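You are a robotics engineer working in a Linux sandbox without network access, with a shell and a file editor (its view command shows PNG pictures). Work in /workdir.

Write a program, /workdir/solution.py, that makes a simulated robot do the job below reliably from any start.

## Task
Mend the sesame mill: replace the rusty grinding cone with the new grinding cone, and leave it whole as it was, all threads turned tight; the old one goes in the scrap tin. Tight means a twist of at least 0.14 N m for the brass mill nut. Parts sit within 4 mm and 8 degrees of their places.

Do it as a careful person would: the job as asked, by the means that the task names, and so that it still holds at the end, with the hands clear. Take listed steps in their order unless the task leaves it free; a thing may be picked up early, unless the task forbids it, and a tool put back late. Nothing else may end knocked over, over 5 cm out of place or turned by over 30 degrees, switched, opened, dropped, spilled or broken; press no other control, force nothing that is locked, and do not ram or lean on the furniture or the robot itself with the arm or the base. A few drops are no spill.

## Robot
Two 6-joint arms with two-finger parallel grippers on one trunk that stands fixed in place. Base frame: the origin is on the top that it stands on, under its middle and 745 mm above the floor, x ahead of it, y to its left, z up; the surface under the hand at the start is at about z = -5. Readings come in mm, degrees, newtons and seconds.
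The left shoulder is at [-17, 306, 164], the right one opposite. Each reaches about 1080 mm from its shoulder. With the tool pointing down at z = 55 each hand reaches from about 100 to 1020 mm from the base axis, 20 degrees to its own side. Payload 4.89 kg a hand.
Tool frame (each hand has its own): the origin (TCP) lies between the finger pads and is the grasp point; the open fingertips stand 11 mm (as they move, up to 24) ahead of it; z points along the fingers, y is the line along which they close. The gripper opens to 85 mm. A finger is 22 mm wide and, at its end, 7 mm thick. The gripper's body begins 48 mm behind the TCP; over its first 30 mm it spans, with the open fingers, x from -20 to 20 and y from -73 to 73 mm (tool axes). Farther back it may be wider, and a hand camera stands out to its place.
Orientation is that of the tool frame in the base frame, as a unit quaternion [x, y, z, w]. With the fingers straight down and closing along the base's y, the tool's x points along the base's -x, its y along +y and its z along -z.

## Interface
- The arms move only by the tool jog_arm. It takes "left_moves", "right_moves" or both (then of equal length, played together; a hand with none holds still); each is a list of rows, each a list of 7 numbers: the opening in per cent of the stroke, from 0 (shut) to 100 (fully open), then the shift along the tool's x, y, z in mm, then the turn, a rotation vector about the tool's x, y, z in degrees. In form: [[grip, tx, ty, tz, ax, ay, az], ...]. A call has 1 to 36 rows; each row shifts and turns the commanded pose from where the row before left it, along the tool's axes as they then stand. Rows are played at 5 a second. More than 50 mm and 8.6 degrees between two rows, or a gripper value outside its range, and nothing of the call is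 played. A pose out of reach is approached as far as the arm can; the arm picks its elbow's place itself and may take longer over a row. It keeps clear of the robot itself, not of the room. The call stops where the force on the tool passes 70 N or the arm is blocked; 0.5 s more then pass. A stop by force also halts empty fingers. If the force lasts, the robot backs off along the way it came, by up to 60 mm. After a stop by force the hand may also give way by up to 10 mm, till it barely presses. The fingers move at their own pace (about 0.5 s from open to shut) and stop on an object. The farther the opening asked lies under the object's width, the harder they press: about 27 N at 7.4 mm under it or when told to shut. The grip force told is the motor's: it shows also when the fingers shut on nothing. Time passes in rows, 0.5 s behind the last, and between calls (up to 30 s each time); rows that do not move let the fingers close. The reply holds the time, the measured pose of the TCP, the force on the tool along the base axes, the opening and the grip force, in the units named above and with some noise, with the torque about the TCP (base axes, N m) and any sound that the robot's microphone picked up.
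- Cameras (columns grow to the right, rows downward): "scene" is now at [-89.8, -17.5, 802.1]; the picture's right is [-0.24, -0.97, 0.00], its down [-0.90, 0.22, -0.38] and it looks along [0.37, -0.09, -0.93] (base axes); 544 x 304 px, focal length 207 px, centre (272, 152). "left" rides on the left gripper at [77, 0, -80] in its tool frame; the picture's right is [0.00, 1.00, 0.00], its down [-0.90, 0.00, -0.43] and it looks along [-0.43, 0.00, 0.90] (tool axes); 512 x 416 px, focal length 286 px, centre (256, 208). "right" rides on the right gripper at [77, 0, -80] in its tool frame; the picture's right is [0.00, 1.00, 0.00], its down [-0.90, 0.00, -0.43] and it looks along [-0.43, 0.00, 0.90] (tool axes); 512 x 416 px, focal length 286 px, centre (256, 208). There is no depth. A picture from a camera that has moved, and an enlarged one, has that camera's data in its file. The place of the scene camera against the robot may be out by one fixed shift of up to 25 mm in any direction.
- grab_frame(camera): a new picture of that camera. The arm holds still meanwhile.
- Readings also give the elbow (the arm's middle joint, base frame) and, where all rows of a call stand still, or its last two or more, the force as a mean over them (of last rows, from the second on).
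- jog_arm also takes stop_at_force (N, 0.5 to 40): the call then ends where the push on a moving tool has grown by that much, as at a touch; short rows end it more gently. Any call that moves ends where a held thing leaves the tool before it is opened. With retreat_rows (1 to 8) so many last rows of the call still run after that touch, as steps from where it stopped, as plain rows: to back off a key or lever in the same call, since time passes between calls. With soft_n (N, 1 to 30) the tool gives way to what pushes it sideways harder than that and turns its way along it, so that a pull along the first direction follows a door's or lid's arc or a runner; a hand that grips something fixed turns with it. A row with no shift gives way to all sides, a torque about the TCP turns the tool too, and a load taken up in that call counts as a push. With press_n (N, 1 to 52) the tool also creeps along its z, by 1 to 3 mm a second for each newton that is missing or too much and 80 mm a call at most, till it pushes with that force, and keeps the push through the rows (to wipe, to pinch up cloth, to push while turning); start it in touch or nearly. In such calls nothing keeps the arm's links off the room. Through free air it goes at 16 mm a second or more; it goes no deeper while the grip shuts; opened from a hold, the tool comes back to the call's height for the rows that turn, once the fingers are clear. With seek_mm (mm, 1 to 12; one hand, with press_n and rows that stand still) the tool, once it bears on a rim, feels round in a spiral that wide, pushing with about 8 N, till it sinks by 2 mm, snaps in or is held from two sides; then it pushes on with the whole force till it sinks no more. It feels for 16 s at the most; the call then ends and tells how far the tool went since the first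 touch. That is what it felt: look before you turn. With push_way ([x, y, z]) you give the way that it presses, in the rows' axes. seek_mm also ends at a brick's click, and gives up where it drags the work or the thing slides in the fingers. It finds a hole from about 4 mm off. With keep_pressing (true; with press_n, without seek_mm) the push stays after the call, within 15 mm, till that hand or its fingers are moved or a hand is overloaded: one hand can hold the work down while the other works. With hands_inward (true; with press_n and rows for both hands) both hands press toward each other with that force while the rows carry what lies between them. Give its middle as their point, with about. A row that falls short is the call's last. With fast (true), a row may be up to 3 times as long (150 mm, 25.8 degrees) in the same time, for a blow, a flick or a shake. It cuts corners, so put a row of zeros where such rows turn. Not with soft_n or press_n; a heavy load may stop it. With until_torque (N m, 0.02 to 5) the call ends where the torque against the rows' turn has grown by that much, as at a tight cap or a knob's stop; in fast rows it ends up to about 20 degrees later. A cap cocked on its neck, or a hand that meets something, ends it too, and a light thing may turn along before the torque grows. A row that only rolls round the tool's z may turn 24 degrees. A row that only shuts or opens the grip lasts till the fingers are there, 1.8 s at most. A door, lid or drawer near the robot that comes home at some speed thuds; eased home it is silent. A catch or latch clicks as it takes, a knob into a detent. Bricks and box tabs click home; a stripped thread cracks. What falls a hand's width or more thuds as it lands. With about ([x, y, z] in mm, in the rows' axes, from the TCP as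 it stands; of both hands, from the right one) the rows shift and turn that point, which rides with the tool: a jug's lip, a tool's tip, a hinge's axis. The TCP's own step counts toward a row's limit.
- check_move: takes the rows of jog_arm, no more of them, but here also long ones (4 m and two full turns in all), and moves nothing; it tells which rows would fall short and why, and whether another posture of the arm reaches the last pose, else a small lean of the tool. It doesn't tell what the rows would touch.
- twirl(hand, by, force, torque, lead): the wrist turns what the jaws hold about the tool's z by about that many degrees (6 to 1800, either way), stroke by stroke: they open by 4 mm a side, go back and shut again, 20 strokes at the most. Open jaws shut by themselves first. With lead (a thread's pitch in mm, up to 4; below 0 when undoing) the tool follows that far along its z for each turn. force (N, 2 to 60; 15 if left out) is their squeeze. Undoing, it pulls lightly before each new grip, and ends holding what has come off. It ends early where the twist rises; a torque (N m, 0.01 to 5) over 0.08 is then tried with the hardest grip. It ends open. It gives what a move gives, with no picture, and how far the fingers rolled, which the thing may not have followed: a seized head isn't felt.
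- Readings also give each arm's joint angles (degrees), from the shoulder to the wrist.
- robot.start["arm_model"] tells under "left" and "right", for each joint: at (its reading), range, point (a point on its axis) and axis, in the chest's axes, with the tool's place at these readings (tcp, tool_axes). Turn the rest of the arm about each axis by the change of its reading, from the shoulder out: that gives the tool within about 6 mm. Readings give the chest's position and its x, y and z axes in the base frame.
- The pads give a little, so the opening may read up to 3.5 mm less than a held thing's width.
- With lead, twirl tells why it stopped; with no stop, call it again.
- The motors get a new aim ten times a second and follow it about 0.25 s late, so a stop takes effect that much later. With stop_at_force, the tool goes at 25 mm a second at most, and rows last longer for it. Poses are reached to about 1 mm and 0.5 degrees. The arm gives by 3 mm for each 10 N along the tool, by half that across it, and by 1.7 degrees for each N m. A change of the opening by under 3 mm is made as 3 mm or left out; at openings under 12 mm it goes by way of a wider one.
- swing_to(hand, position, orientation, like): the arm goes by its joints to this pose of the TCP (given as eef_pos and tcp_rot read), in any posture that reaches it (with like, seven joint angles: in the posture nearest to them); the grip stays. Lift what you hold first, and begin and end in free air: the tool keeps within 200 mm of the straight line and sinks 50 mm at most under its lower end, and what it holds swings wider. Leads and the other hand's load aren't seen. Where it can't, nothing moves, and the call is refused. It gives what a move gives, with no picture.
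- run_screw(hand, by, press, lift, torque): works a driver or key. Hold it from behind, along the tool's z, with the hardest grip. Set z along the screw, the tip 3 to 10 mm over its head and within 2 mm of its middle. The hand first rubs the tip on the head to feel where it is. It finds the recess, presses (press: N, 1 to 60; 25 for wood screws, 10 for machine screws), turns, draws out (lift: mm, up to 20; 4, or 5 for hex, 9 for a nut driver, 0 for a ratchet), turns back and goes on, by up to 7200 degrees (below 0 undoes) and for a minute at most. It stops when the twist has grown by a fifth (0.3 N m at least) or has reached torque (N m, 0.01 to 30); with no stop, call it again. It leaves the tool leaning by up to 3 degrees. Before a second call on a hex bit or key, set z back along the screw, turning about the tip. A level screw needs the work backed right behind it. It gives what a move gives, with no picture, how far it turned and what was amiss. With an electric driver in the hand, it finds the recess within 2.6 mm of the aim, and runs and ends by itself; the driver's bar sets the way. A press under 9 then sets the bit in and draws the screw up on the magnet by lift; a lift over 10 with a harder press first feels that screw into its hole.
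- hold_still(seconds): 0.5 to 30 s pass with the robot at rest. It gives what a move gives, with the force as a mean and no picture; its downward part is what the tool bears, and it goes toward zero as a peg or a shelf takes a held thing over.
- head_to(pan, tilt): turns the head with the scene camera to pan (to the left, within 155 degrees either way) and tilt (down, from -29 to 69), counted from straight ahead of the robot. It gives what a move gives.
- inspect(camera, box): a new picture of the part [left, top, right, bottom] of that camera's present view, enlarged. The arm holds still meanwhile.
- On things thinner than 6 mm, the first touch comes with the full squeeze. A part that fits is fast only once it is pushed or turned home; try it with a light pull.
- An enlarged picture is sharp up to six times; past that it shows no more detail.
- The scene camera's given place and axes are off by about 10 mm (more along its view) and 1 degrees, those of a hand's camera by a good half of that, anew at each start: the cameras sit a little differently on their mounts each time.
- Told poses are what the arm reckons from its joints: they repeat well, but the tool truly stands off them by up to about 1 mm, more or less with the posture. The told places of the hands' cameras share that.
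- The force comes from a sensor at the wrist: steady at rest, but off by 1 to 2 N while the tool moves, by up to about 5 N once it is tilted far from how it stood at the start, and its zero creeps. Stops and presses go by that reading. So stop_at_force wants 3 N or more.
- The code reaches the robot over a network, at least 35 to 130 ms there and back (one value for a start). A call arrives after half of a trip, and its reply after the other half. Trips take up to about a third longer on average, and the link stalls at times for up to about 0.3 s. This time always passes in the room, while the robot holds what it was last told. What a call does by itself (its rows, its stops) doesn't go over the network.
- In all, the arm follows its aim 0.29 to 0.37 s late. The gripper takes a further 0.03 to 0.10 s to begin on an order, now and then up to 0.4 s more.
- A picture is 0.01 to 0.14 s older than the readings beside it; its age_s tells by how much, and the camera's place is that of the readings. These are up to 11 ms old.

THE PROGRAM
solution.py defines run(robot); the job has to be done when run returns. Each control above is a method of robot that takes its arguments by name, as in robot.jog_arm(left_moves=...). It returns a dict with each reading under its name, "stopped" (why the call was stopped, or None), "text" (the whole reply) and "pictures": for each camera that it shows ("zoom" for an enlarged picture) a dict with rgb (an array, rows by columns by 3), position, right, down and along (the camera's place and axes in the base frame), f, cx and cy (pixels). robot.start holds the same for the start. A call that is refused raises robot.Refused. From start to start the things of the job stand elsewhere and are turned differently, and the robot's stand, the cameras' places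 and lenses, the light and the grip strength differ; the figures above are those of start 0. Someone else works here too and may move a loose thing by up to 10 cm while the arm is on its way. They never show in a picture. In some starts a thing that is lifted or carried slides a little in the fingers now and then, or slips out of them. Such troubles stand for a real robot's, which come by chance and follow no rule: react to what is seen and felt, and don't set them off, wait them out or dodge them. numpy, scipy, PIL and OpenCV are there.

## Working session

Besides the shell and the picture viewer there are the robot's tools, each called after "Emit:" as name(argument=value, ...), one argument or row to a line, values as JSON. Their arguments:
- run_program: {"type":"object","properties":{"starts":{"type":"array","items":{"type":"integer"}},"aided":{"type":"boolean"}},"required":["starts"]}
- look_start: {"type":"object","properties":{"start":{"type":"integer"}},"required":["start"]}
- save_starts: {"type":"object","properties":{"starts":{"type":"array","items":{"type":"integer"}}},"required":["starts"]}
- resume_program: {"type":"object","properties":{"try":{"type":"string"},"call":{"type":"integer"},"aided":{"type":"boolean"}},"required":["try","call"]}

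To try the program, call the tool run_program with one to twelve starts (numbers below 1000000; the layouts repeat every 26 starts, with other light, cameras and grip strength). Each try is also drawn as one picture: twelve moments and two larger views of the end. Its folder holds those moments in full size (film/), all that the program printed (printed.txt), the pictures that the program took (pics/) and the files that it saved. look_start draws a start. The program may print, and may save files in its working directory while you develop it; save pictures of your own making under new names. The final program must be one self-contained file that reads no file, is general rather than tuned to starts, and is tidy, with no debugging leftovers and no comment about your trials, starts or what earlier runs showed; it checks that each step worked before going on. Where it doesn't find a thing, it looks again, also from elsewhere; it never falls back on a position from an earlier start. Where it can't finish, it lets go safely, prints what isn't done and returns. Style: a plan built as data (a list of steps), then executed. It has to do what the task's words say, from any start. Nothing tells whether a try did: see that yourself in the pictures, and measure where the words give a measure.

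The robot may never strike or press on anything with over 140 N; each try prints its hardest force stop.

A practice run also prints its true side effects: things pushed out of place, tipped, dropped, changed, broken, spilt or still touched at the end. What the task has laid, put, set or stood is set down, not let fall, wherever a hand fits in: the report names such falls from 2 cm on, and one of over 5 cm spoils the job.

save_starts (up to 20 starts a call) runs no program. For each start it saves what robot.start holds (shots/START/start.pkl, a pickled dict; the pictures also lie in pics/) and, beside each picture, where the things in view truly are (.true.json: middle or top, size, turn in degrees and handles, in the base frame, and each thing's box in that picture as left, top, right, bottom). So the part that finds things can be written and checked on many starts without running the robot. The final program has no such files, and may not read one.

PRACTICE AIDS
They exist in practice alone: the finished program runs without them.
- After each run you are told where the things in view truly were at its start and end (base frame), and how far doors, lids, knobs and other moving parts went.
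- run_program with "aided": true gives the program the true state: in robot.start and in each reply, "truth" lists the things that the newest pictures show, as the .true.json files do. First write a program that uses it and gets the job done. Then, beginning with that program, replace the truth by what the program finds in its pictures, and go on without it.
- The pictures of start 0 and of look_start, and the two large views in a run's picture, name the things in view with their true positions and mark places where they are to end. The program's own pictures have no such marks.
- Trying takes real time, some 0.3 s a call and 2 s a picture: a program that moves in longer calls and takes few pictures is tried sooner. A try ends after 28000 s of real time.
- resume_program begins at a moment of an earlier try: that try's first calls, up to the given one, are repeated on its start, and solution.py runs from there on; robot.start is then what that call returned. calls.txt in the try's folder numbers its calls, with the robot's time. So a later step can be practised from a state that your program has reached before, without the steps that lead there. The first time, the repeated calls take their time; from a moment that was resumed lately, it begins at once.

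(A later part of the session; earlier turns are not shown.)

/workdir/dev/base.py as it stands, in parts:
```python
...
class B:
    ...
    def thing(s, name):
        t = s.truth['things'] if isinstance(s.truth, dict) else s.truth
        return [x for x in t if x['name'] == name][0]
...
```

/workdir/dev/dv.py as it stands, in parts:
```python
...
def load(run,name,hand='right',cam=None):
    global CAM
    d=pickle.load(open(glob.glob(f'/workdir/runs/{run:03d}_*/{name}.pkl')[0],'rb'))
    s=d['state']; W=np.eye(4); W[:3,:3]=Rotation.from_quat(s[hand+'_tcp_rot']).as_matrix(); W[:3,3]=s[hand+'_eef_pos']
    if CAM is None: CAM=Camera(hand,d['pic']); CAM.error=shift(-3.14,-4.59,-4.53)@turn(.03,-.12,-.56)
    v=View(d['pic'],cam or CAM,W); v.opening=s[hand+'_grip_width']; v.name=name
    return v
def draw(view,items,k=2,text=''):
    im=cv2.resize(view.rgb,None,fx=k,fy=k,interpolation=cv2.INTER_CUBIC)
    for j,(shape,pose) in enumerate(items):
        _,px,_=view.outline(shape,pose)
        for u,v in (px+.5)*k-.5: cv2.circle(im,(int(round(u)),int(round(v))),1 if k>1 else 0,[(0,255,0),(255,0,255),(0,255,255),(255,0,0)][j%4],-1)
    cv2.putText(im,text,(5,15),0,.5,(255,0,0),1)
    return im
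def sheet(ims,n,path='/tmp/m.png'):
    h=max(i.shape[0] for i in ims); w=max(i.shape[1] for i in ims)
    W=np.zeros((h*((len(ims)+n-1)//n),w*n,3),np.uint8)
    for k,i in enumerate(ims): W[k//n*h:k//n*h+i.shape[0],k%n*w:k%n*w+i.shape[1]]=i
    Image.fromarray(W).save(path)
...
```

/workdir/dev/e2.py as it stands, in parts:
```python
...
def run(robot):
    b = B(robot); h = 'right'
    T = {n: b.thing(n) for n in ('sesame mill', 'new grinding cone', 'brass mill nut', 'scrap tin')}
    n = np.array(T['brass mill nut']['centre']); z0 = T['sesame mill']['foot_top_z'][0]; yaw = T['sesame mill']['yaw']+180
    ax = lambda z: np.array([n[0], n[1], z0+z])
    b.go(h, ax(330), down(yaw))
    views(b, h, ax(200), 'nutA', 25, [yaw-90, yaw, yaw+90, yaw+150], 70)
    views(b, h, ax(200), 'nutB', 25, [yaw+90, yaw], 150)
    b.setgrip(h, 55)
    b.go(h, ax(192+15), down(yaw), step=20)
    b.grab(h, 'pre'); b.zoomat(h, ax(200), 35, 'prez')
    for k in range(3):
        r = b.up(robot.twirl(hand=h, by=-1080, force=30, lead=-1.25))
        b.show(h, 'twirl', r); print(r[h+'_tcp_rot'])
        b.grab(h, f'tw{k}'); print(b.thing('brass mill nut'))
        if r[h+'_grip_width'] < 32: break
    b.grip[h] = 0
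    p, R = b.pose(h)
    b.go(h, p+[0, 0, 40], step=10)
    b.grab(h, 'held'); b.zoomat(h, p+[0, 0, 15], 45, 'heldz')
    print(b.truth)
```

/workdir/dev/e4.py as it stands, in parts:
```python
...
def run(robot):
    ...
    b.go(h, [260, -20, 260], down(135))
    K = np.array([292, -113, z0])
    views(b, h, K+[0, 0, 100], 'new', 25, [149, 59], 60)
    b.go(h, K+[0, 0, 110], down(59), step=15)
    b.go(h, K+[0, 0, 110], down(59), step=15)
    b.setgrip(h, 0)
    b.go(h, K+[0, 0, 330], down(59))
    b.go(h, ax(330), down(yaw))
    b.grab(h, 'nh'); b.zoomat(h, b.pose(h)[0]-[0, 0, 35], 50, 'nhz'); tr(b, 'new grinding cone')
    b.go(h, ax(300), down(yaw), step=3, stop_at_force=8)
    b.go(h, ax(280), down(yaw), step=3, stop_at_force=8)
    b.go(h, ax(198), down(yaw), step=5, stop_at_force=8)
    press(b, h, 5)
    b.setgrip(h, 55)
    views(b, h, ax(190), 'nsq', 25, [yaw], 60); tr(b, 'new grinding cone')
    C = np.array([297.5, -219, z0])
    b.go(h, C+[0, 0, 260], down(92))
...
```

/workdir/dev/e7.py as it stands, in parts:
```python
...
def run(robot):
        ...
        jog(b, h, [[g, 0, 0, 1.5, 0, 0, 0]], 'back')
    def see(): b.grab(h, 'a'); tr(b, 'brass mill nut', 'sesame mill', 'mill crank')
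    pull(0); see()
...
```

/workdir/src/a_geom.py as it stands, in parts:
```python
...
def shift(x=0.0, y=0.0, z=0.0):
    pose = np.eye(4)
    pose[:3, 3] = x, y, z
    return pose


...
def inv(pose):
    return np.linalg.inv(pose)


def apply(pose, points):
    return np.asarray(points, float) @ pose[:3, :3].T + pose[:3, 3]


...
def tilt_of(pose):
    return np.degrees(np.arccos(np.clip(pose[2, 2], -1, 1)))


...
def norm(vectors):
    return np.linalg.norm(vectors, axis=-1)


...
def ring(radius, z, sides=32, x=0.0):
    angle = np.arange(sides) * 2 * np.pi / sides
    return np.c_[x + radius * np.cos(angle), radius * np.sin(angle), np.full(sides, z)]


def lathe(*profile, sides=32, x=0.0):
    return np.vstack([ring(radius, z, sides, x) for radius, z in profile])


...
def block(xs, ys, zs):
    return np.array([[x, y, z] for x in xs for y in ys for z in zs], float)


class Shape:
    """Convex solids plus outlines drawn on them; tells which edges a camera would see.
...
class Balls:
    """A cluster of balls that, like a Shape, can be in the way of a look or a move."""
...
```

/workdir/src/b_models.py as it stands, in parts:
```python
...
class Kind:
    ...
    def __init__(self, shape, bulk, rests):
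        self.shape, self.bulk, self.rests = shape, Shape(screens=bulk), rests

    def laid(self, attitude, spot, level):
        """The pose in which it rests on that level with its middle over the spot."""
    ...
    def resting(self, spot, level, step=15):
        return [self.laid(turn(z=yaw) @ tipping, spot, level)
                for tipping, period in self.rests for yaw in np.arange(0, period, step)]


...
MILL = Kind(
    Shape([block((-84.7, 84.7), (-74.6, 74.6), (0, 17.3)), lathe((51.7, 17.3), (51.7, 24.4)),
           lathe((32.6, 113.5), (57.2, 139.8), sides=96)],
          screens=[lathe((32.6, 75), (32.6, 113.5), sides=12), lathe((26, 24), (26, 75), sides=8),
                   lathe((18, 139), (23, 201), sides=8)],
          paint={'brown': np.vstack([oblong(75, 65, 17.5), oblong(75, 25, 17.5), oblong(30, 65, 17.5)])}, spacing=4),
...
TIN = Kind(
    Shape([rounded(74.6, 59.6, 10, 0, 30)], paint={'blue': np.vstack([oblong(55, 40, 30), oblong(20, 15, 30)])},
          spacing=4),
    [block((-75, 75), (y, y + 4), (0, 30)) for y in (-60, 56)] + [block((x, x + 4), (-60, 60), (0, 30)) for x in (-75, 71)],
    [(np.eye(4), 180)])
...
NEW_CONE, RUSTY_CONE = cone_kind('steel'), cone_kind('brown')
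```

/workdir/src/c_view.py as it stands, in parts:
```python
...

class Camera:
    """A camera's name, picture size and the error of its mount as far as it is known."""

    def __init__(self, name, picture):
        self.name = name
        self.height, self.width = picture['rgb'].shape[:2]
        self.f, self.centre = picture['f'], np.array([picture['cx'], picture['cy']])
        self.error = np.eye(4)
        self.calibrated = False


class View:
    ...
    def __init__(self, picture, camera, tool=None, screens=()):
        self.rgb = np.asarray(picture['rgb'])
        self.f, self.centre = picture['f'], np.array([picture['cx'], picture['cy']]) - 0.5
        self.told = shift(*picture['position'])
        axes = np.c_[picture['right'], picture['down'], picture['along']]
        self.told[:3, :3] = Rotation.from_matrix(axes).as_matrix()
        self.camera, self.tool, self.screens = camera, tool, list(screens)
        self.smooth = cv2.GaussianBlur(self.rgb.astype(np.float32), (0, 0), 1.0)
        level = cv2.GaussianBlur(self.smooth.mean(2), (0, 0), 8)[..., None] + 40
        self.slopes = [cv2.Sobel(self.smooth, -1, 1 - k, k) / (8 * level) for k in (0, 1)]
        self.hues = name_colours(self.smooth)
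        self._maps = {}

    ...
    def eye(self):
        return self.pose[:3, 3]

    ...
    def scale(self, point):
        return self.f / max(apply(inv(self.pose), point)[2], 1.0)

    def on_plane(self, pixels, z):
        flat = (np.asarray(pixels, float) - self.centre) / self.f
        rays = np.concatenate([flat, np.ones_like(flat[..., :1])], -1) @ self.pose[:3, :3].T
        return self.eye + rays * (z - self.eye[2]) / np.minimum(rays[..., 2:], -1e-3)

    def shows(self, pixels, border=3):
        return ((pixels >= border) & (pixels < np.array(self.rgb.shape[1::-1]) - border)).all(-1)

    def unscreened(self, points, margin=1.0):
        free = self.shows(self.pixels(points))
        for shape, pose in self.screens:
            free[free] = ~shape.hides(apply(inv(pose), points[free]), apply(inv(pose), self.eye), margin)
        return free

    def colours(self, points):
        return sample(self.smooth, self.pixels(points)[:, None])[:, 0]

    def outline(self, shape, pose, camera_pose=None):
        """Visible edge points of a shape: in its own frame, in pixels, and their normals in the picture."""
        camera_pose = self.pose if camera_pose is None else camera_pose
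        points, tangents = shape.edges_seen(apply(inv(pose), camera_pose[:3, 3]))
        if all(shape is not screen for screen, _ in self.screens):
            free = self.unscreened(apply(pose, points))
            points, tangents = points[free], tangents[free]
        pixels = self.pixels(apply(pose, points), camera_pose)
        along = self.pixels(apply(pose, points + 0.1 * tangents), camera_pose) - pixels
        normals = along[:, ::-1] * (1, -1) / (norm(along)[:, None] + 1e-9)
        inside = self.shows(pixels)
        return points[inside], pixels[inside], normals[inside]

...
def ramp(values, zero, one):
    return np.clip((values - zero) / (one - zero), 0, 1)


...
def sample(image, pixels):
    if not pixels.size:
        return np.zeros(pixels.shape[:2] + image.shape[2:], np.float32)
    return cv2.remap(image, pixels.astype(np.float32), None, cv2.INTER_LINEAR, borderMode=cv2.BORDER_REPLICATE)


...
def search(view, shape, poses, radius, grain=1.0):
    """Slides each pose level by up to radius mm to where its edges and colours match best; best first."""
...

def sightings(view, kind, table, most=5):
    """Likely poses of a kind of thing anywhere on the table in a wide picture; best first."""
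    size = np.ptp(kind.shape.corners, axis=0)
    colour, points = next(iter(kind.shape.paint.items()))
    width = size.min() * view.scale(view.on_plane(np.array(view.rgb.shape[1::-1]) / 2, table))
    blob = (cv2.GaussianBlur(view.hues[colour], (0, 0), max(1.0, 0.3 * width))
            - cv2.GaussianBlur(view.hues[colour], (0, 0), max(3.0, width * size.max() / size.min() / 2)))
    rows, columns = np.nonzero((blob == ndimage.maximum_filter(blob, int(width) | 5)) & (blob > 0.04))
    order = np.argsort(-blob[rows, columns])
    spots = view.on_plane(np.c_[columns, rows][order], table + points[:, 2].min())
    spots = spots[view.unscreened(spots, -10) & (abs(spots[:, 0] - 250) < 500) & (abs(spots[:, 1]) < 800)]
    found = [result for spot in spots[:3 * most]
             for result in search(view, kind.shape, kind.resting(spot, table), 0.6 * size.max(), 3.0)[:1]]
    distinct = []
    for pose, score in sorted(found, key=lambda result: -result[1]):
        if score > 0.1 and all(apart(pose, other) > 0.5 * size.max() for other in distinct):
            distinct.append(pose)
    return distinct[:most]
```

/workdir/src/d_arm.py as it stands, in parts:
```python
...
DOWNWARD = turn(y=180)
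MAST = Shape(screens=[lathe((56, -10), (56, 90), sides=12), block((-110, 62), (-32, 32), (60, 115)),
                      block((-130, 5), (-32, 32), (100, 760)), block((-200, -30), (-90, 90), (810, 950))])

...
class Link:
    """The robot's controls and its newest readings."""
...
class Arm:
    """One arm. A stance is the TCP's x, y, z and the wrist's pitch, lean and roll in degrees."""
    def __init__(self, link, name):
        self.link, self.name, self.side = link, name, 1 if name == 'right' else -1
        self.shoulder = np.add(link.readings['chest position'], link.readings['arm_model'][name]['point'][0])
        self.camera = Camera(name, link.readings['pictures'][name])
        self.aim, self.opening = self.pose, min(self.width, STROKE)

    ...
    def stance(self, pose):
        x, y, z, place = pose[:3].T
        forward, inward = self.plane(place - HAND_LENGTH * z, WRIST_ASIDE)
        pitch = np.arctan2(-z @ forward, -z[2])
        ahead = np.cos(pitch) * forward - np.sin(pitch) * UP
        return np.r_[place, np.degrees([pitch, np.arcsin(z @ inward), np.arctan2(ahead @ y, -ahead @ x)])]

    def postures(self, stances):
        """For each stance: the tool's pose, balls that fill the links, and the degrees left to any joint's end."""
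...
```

View /tmp/m.png

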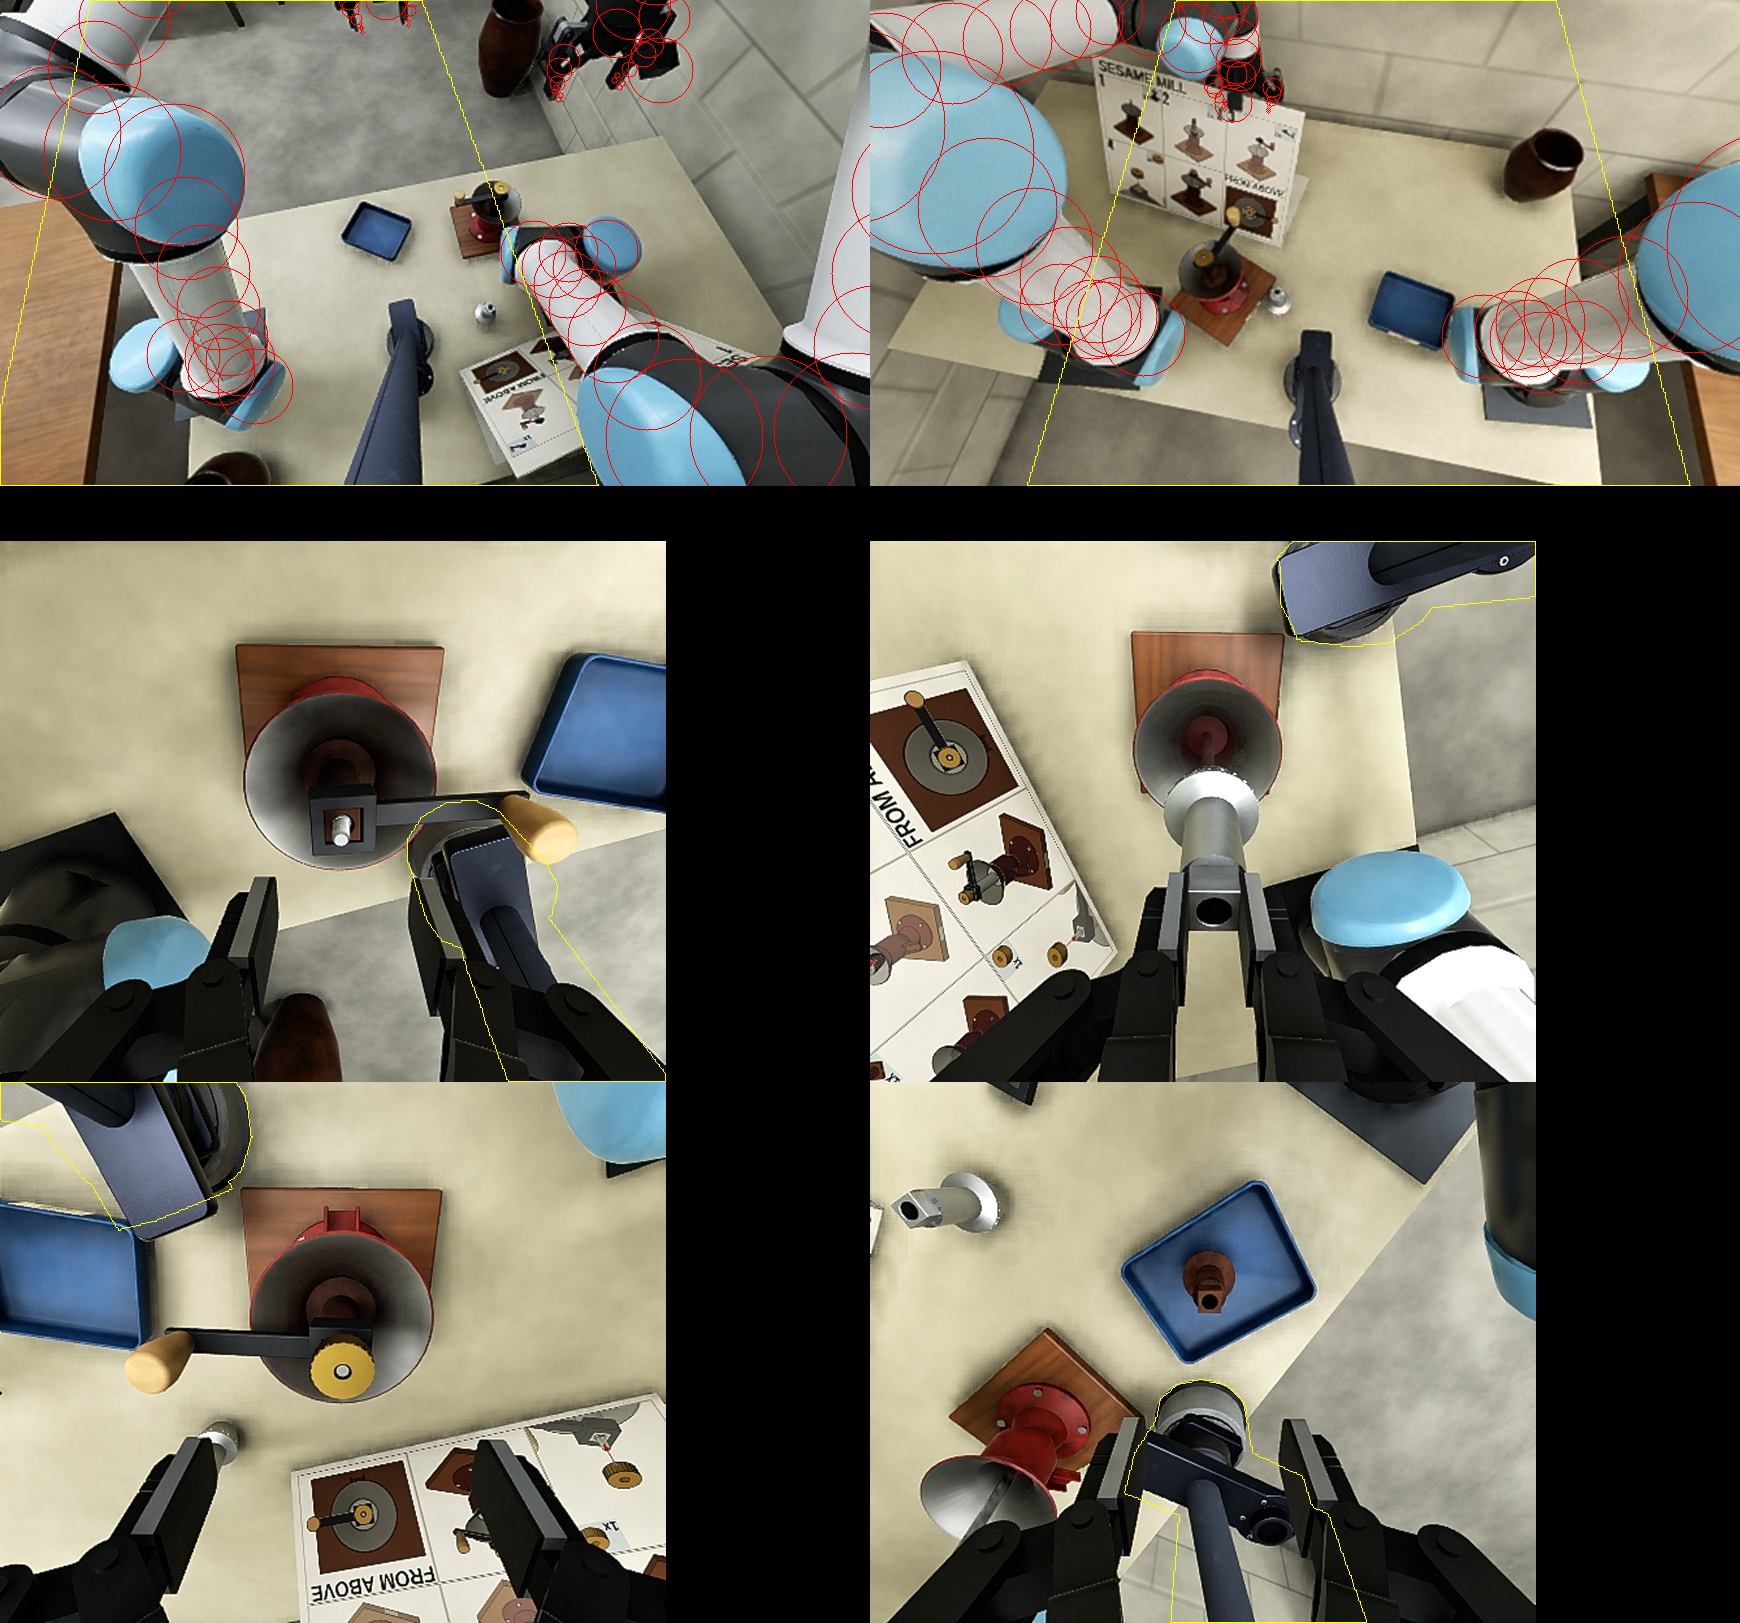

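```bash
cd /workdir && python - <<'E'
import re
s=open('src/d_arm.py').read()
s=s.replace('''MAST = Shape(screens=[lathe((56, -10), (56, 90), sides=12), block((-110, 62), (-32, 32), (60, 115)),
                      block((-130, 5), (-32, 32), (100, 760)), block((-200, -30), (-90, 90), (810, 950))])''',
'''MAST = Shape(screens=[lathe((56, -10), (56, 90), sides=12), block((-120, 62), (-32, 32), (60, 130)),
                      np.vstack([ring(24, 120, 8, x=-15), ring(26, 740, 8, x=-140)])])''')
s=s.replace("Camera(name, link.readings['pictures'][name])","Camera(name, link.readings['pictures'][name], self.pose)")
open('src/d_arm.py','w').write(s)

s=open('src/c_view.py').read()
a=s.index('class Camera:'); b=s.index('        self.smooth = cv2')
s=s[:a]+'''def told_pose(picture):
    pose = shift(*picture['position'])
    pose[:3, :3] = Rotation.from_matrix(np.c_[picture['right'], picture['down'], picture['along']]).as_matrix()
    return pose


class Camera:
    """A camera's lens, its told place on its carrier, and the error of that place as far as it is known."""

    def __init__(self, name, picture, carrier=np.eye(4)):
        self.name, self.size = name, np.array(picture['rgb'].shape[1::-1])
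        self.f, self.centre = picture['f'], np.array([picture['cx'], picture['cy']])
        self.mount, self.error = inv(carrier) @ told_pose(picture), np.eye(4)
        self.calibrated = False

    def box(self, carrier, points, margin):
        """The part of the picture that shows the points with a margin in mm, enlarged six times at most."""
        local = apply(inv(carrier @ self.mount @ self.error), points)
        scales = self.f / np.maximum(local[:, 2:], 30.0)
        pixels = local[:, :2] * scales + self.centre
        low, high = np.clip([(pixels - margin * scales).min(0), (pixels + margin * scales).max(0)], 0, self.size)
        extent = self.size * max(*(high - low) / self.size, 1 / 6)
        corner = np.clip((low + high - extent) / 2, 0, self.size - extent)
        return np.r_[corner, corner + extent]


class View:
    """One picture with its camera's pose; screens are the (shape, pose) pairs known to be in the way."""

    def __init__(self, picture, camera, tool=None, screens=()):
        self.rgb, self.told = np.asarray(picture['rgb']), told_pose(picture)
        self.f, self.centre = picture['f'], np.array([picture['cx'], picture['cy']]) - 0.5
        self.camera, self.tool, self.screens = camera, tool, list(screens)
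'''+s[b:]
s=s.replace('''        if all(shape is not screen for screen, _ in self.screens):
            free = self.unscreened(apply(pose, points))
            points, tangents = points[free], tangents[free]
''','''        free = self.unscreened(apply(pose, points))
        points, tangents = points[free], tangents[free]
''')
s=s.replace('''    def colours(self, points):
        return sample(self.smooth, self.pixels(points)[:, None])[:, 0]

''','')
a=s.index('def sightings')
s=s[:a]+'''def sightings(view, kind, table, likelihood):
    """Rough poses, with scores, in which a kind of thing may rest on the table in a wide picture."""
    size = np.ptp(kind.shape.corners, axis=0)
    colour, points = next(iter(kind.shape.paint.items()))
    width = size.min() * view.scale(view.on_plane(view.camera.size / 2, table))
    blob = (cv2.GaussianBlur(view.hues[colour], (0, 0), max(1.0, 0.3 * width))
            - cv2.GaussianBlur(view.hues[colour], (0, 0), max(3.0, width * size.max() / size.min() / 2)))
    rows, columns = np.nonzero((blob == ndimage.maximum_filter(blob, int(width) | 5)) & (blob > 0.04))
    spots = view.on_plane(np.c_[columns, rows], table + points[:, 2].min())
    weights = view.unscreened(spots, -10) * likelihood(spots)
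    order = np.argsort(-weights * blob[rows, columns])[:12]
    return [(pose, weight * score) for spot, weight in zip(spots[order], weights[order]) if weight > 0
            for pose, score in search(view, kind.shape, kind.resting(spot, table), 0.6 * size.max(), kind.grain)[:1]]
'''
open('src/c_view.py','w').write(s)
s=open('src/b_models.py').read()
s=s.replace("        self.shape, self.bulk, self.rests = shape, Shape(screens=bulk), rests\n","        self.shape, self.bulk, self.rests = shape, Shape(screens=bulk), rests\n        self.grain = min(np.ptp(shape.corners, axis=0).min() / 24, 3.0)\n")
open('src/b_models.py','w').write(s)
E
cat > src/e_world.py <<'E'
from d_arm import *

# ---------------------------------------------------------------- what is where

CELL = 5.0
GRID = np.stack(np.meshgrid(np.arange(-300, 800, CELL), np.arange(-850, 850, CELL), indexing='ij'), -1)
SEEN = 0.4


def signed_distance(mask):
    return CELL * (ndimage.distance_transform_edt(~mask) - ndimage.distance_transform_edt(mask))


def look_up(layer, points):
    cells = np.clip(np.rint((points[..., :2] - GRID[0, 0]) / CELL), 0, np.array(layer.shape) - 1).astype(int)
    return layer[cells[..., 0], cells[..., 1]]


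class Ground:
    """The table: its level, where it is bare, and how far each place is from large things that are not table."""

    def __init__(self):
        self.level = -5.0
        self.bare, self.room = np.zeros(GRID.shape[:2], bool), np.full(GRID.shape[:2], 500.0)

    def read(self, view, margin):
        points = np.dstack([GRID, np.full(GRID.shape[:2], self.level)])
        pixels = view.pixels(points)
        shade = cv2.GaussianBlur(np.log(sample(view.smooth, pixels) + 8), (0, 0), 0.8)
        even = np.hypot(*np.gradient(shade, axis=(0, 1))).max(-1) < 0.025
        seen = view.unscreened(points.reshape(-1, 3), margin).reshape(even.shape)
        return points, seen, even & view.shows(pixels) & (sample(view.hues['table'], pixels) > 0.3)

    def chart(self, view, things):
        """Takes the even areas that surround the given things for the table."""
        points, seen, even = self.read(view, 20)
        areas, _ = ndimage.label(ndimage.binary_erosion(even))
        around = [areas[(areas > 0) & (thing.distance(points) < 60)] for thing in things]
        self.bare = ndimage.binary_dilation(np.isin(areas, [np.bincount(own).argmax() for own in around if len(own)]))
        nearest_known = ndimage.distance_transform_edt(~seen & ~self.bare, return_indices=True)[1]
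        self.room = signed_distance(signed_distance(~self.bare[tuple(nearest_known)]) < -70) - 55

    def update(self, view):
        _, seen, even = self.read(view, 12)
        self.bare &= ~ndimage.binary_opening(seen & ~even)

    def likelihood(self, spots):
        within = ((spots[:, :2] > GRID[0, 0]) & (spots[:, :2] < GRID[-1, -1])).all(1)
        return within * (0.3 + 0.7 * ramp(look_up(self.room, spots), -50, -10))

    def distance(self, points):
        height = points[..., 2] - self.level
        return np.maximum(look_up(self.room, points) + 0.3 * height, height - 280)


class Thing:
    """A thing of the job and its pose in the base frame, which is None while it is not known."""

    def __init__(self, name, kind):
        self.name, self.kind, self.pose = name, kind, None

    @property
    def middle(self):
        return apply(self.pose, self.kind.shape.middle)

    def distance(self, points):
        return self.kind.bulk.distance(apply(inv(self.pose), points))
E
cat > /tmp/t.py <<'E'
import sys, json, os, time; sys.path.insert(0,'/workdir/dev')
from dv import *
from e_world import *
class R: pass
ims=[]
for s in sorted(int(x) for x in os.listdir('shots')):
    if s==26: continue
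    r=R(); r.start=st=pickle.load(open(f'shots/{s}/start.pkl','rb')); p=st['pictures']['scene']; L=Link(r)
    scr=[(MAST,np.eye(4))]
    for n in ('left','right'):
        a=Arm(L,n); T,B,sl=a.postures(a.stance(a.pose)[None]); scr.append((Balls(B[...,:3],B[...,3]),np.eye(4)))
    v=View(p,Camera('scene',p),None,scr); G=Ground()
    T={t['name']:t for t in json.load(open(f'shots/{s}/pics/000_scene.true.json'))['things']}
    out=[]; t0=time.time(); bad=False; th=[]
    for nm,k in (('sesame mill',MILL),('scrap tin',TIN),('new grinding cone',NEW_CONE)):
        if k is NEW_CONE: G.chart(v,th)
        c=np.array(T[nm].get('centre',T[nm].get('top'))); F=sorted(sightings(v,k,-5,G.likelihood),key=lambda f:-f[1]); S=[f[0] for f in F]
        e=[norm((apply(q,k.shape.middle)-c)[:2]) for q in S]; i=next((j for j,x in enumerate(e) if x<42),-1)
        bad|= i!=0
        out.append(f'{i}/{len(S)} {e[i]:.0f}mm sc {F[i][1]:.2f} other {max([f[1] for f,x in zip(F,e) if x>60],default=0):.2f} tilt{tilt_of(S[i]):.0f}' if e else 'NONE')
        t=Thing(nm,k); t.pose=S[0]; th.append(t); v.screens.append((k.bulk,S[0]))
    print('!' if bad else ' ',s,' | '.join(out),f'{time.time()-t0:.1f}s')
    if s<26:
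        pts=np.dstack([GRID,np.full(GRID.shape[:2],-5.)]); im=sample(v.smooth,v.pixels(pts)); im[G.bare]*=(.6,1,.6); im[G.room<0]*=(1,.6,.6); im=np.ascontiguousarray(im[::-1,::-1].astype(np.uint8)); cv2.putText(im,str(s),(5,15),0,.5,(0,0,255),1); ims.append(im)
sheet(ims,5)
E
python /tmp/t.py
```

```text
! 0 0/3 17mm sc 0.52 other 0.18 tilt0 | 0/5 17mm sc 0.88 other 0.19 tilt0 | 4/12 17mm sc 0.38 other 0.51 tilt0 1.2s
! 1 0/6 17mm sc 0.74 other 0.36 tilt0 | 0/3 22mm sc 0.94 other 0.00 tilt0 | 4/12 20mm sc 0.28 other 0.53 tilt0 1.2s
! 2 0/4 12mm sc 0.55 other 0.32 tilt0 | 0/5 5mm sc 0.92 other 0.25 tilt0 | 3/12 15mm sc 0.39 other 0.53 tilt0 1.2s
! 3 0/5 23mm sc 0.59 other 0.26 tilt0 | 0/6 22mm sc 0.93 other 0.38 tilt0 | 4/12 32mm sc 0.42 other 0.63 tilt0 1.2s
! 4 0/6 7mm sc 0.73 other 0.36 tilt0 | 0/12 11mm sc 0.93 other 0.54 tilt0 | 9/12 7mm sc 0.30 other 0.58 tilt0 1.3s
! 5 0/4 14mm sc 0.66 other 0.26 tilt0 | 0/5 9mm sc 0.91 other 0.19 tilt0 | -1/12 286mm sc 0.12 other 0.59 tilt102 1.1s
! 6 0/5 5mm sc 0.56 other 0.28 tilt0 | 0/5 7mm sc 0.86 other 0.21 tilt0 | 7/11 1mm sc 0.27 other 0.58 tilt0 1.1s
! 7 0/4 4mm sc 0.64 other 0.35 tilt0 | 0/3 1mm sc 0.87 other 0.00 tilt0 | 1/11 3mm sc 0.41 other 0.43 tilt0 1.1s
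! 8 0/6 9mm sc 0.59 other 0.36 tilt0 | 0/10 4mm sc 0.87 other 0.35 tilt0 | 4/12 2mm sc 0.31 other 0.62 tilt0 1.4s
! 9 0/7 13mm sc 0.65 other 0.42 tilt0 | 0/4 11mm sc 0.86 other 0.00 tilt0 | 2/12 15mm sc 0.40 other 0.52 tilt0 1.3s
! 10 0/6 22mm sc 0.66 other 0.34 tilt0 | 0/4 19mm sc 0.92 other 0.00 tilt0 | 3/12 20mm sc 0.37 other 0.50 tilt0 1.3s
! 11 0/6 3mm sc 0.71 other 0.33 tilt0 | 0/4 3mm sc 0.88 other 0.00 tilt0 | 1/12 4mm sc 0.37 other 0.38 tilt0 1.3s
  12 0/4 9mm sc 0.62 other 0.26 tilt0 | 0/4 5mm sc 0.81 other 0.00 tilt0 | 0/12 10mm sc 0.44 other 0.42 tilt0 1.1s
! 13 0/4 6mm sc 0.49 other 0.28 tilt0 | 0/4 1mm sc 0.91 other 0.00 tilt0 | -1/10 596mm sc 0.24 other 0.61 tilt102 1.1s
! 14 0/4 26mm sc 0.69 other 0.33 tilt0 | 0/5 14mm sc 0.95 other 0.00 tilt0 | 2/12 19mm sc 0.45 other 0.52 tilt0 1.2s
! 15 0/5 23mm sc 0.68 other 0.41 tilt0 | 0/4 24mm sc 0.96 other 0.00 tilt0 | 2/12 26mm sc 0.39 other 0.55 tilt0 1.1s
! 16 0/5 17mm sc 0.71 other 0.30 tilt0 | 0/2 27mm sc 0.93 other 0.00 tilt0 | 4/12 19mm sc 0.47 other 0.58 tilt0 1.1s
! 17 0/6 3mm sc 0.76 other 0.35 tilt0 | 0/4 4mm sc 0.88 other 0.00 tilt0 | 10/12 36mm sc 0.15 other 0.58 tilt0 1.3s
! 18 0/4 21mm sc 0.71 other 0.28 tilt0 | 0/4 23mm sc 0.91 other 0.00 tilt0 | 3/12 23mm sc 0.41 other 0.59 tilt0 1.2s
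! 19 0/7 4mm sc 0.65 other 0.40 tilt0 | 0/4 17mm sc 0.86 other 0.00 tilt0 | 9/12 12mm sc 0.27 other 0.56 tilt0 1.3s
! 20 0/4 25mm sc 0.75 other 0.28 tilt0 | 0/4 26mm sc 0.88 other 0.00 tilt0 | 6/12 23mm sc 0.26 other 0.49 tilt0 1.2s
! 21 0/7 14mm sc 0.73 other 0.38 tilt0 | 0/4 15mm sc 0.84 other 0.00 tilt0 | 2/12 16mm sc 0.41 other 0.46 tilt0 1.2s
! 22 0/6 15mm sc 0.68 other 0.37 tilt0 | 0/4 14mm sc 0.92 other 0.00 tilt0 | 3/12 11mm sc 0.43 other 0.54 tilt0 1.2s
! 23 0/6 23mm sc 0.58 other 0.46 tilt0 | 0/7 25mm sc 0.92 other 0.42 tilt0 | 5/12 23mm sc 0.37 other 0.49 tilt0 1.2s
! 24 0/6 17mm sc 0.60 other 0.32 tilt0 | 0/4 16mm sc 0.91 other 0.00 tilt0 | 6/12 25mm sc 0.29 other 0.40 tilt0 1.2s
! 25 0/6 8mm sc 0.64 other 0.33 tilt0 | 0/4 8mm sc 0.91 other 0.00 tilt0 | 9/12 17mm sc 0.33 other 0.76 tilt0 1.3s
! 29 0/4 9mm sc 0.50 other 0.30 tilt0 | 0/6 7mm sc 0.93 other 0.30 tilt0 | 4/11 19mm sc 0.40 other 0.61 tilt0 1.2s
! 33 0/6 22mm sc 0.69 other 0.42 tilt0 | 0/4 11mm sc 0.91 other 0.00 tilt0 | 1/12 17mm sc 0.41 other 0.49 tilt0 1.2s
! 38 0/4 12mm sc 0.66 other 0.33 tilt0 | 0/4 19mm sc 0.83 other 0.00 tilt0 | 1/12 21mm sc 0.54 other 0.55 tilt0 1.2s
! 39 0/4 5mm sc 0.54 other 0.32 tilt0 | 0/4 2mm sc 0.84 other 0.00 tilt0 | -1/12 378mm sc 0.26 other 0.47 tilt102 1.2s
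! 40 0/5 7mm sc 0.64 other 0.35 tilt0 | 0/4 12mm sc 0.91 other 0.00 tilt0 | 1/12 13mm sc 0.39 other 0.72 tilt0 1.2s
! 41 0/5 15mm sc 0.69 other 0.34 tilt0 | 0/6 20mm sc 0.94 other 0.18 tilt0 | 2/11 16mm sc 0.43 other 0.59 tilt0 1.2s
! 42 0/6 8mm sc 0.71 other 0.35 tilt0 | 0/2 16mm sc 0.78 other 0.00 tilt0 | 4/12 6mm sc 0.36 other 0.58 tilt102 1.2s
! 43 0/7 20mm sc 0.76 other 0.41 tilt0 | 0/4 26mm sc 0.90 other 0.00 tilt0 | 1/12 27mm sc 0.32 other 0.36 tilt102 1.3s
! 46 0/2 32mm sc 0.72 other 0.32 tilt0 | 0/4 32mm sc 0.88 other 0.00 tilt0 | 3/12 34mm sc 0.32 other 0.49 tilt0 1.1s
! 48 0/3 35mm sc 0.73 other 0.31 tilt0 | 0/4 39mm sc 0.90 other 0.00 tilt0 | 4/12 35mm sc 0.34 other 0.49 tilt0 1.1s
! 52 0/4 12mm sc 0.60 other 0.21 tilt0 | 0/8 12mm sc 0.89 other 0.26 tilt0 | 7/12 9mm sc 0.35 other 0.58 tilt0 1.3s
  64 0/5 13mm sc 0.58 other 0.25 tilt0 | 0/8 22mm sc 0.81 other 0.24 tilt0 | 0/11 17mm sc 0.46 other 0.32 tilt0 1.3s
! 69 0/7 28mm sc 0.70 other 0.31 tilt0 | 0/8 25mm sc 0.89 other 0.22 tilt0 | -1/12 447mm sc 0.20 other 0.48 tilt0 1.4s
! 95 0/7 13mm sc 0.68 other 0.32 tilt0 | 0/4 15mm sc 0.92 other 0.00 tilt0 | 1/12 13mm sc 0.50 other 0.51 tilt0 1.3s
! 121 0/6 25mm sc 0.61 other 0.38 tilt0 | 0/5 15mm sc 0.86 other 0.31 tilt0 | 11/12 10mm sc 0.12 other 0.50 tilt102 1.3s
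! 147 0/6 12mm sc 0.57 other 0.28 tilt0 | 0/4 14mm sc 0.89 other 0.00 tilt0 | 6/12 38mm sc 0.25 other 0.42 tilt102 1.2s
! 173 0/7 5mm sc 0.67 other 0.29 tilt0 | 0/7 5mm sc 0.91 other 0.30 tilt0 | 4/11 4mm sc 0.27 other 0.57 tilt0 1.2s
```

View /tmp/m.png

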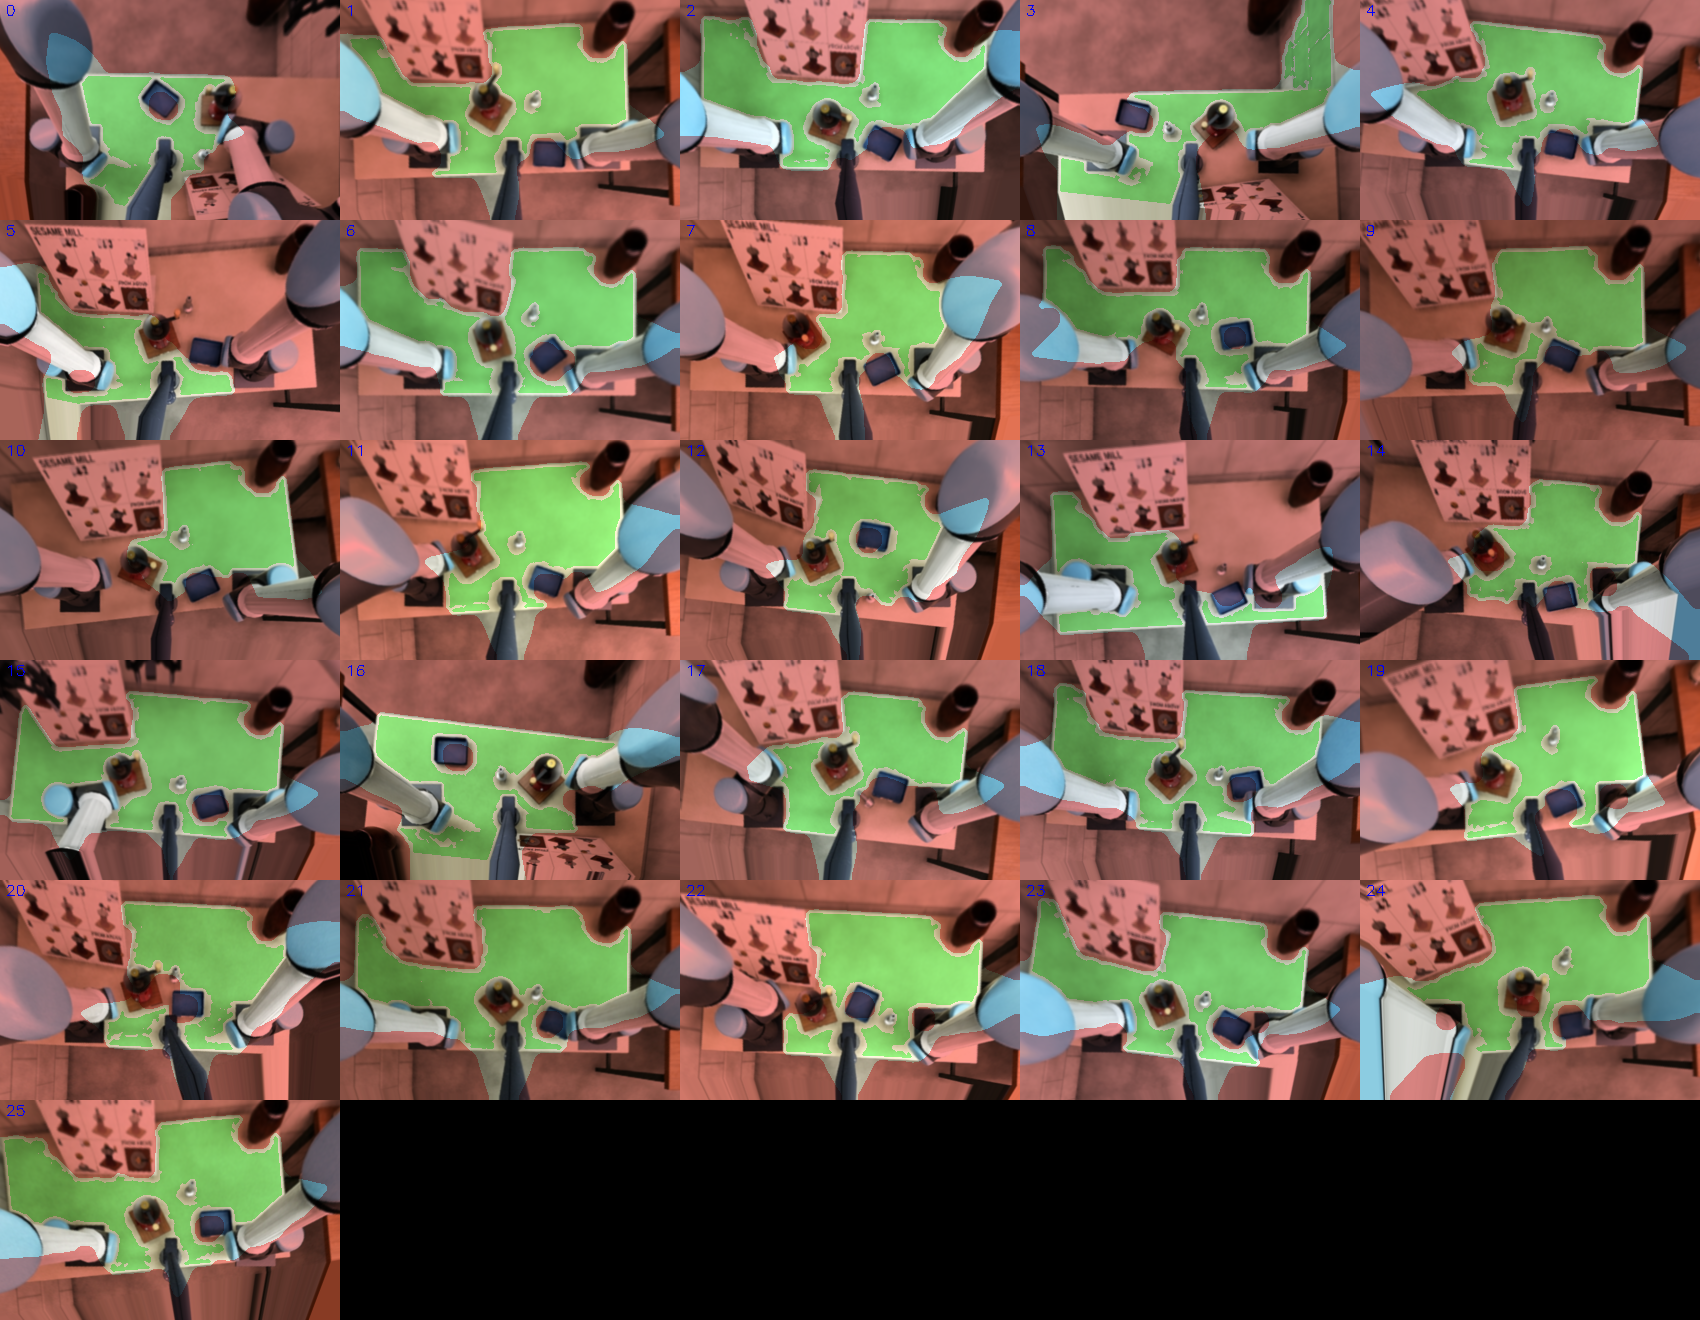

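```bash
cd /workdir && cat > /tmp/t2.py <<'E'
import sys, json, os, time; sys.path.insert(0,'/workdir/dev')
from dv import *
from e_world import *
class R: pass
ims=[]
for s in (0,3,5,13,16,17,25,4,29,42,52,69):
    r=R(); r.start=st=pickle.load(open(f'shots/{s}/start.pkl','rb')); p=st['pictures']['scene']; L=Link(r)
    scr=[(MAST,np.eye(4))]
    for n in ('left','right'):
        a=Arm(L,n); T,B,sl=a.postures(a.stance(a.pose)[None]); scr.append((Balls(B[...,:3],B[...,3]),np.eye(4)))
    v=View(p,Camera('scene',p),None,scr); G=Ground(); th=[]
    for nm,k in (('sesame mill',MILL),('scrap tin',TIN),('new grinding cone',NEW_CONE)):
        if k is NEW_CONE: G.chart(v,th)
        F=sorted(sightings(v,k,-5,G.likelihood),key=lambda f:-f[1]); S=[f[0] for f in F]
        t=Thing(nm,k); t.pose=S[0]; th.append(t)
        if k is not NEW_CONE: v.screens.append((k.bulk,S[0]))
    pts,seen,even=G.read(v,20); areas,n=ndimage.label(ndimage.binary_erosion(even))
    sh=cv2.GaussianBlur(np.log(sample(v.smooth,v.pixels(pts))+8),(0,0),.8); g=np.hypot(*np.gradient(sh,axis=(0,1))).max(-1); y=sh[...,1]-sh[...,2]
    hp=abs(sh.mean(2)-cv2.GaussianBlur(sh.mean(2),(0,0),1.5))
    im=draw(v,[(k.shape,q) for q in S[:5]],1.05,str(s))
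    for i in range(1,n+1):
        m=areas==i
        if m.sum()>400:
            d=ndimage.distance_transform_edt(np.pad(m,1))[1:-1,1:-1]; c=pts.reshape(-1,3)[d.argmax()]; u=v.pixels(c)*1.05
            cv2.putText(im,f'{np.median(hp[m])*1e4:.0f},{np.median(y[m])*100:.0f}',(int(u[0])-15,int(u[1])),0,.42,(255,0,0),1)
    ims.append(im)
sheet(ims,3)
E
python /tmp/t2.py
```

```text
(no output)
```

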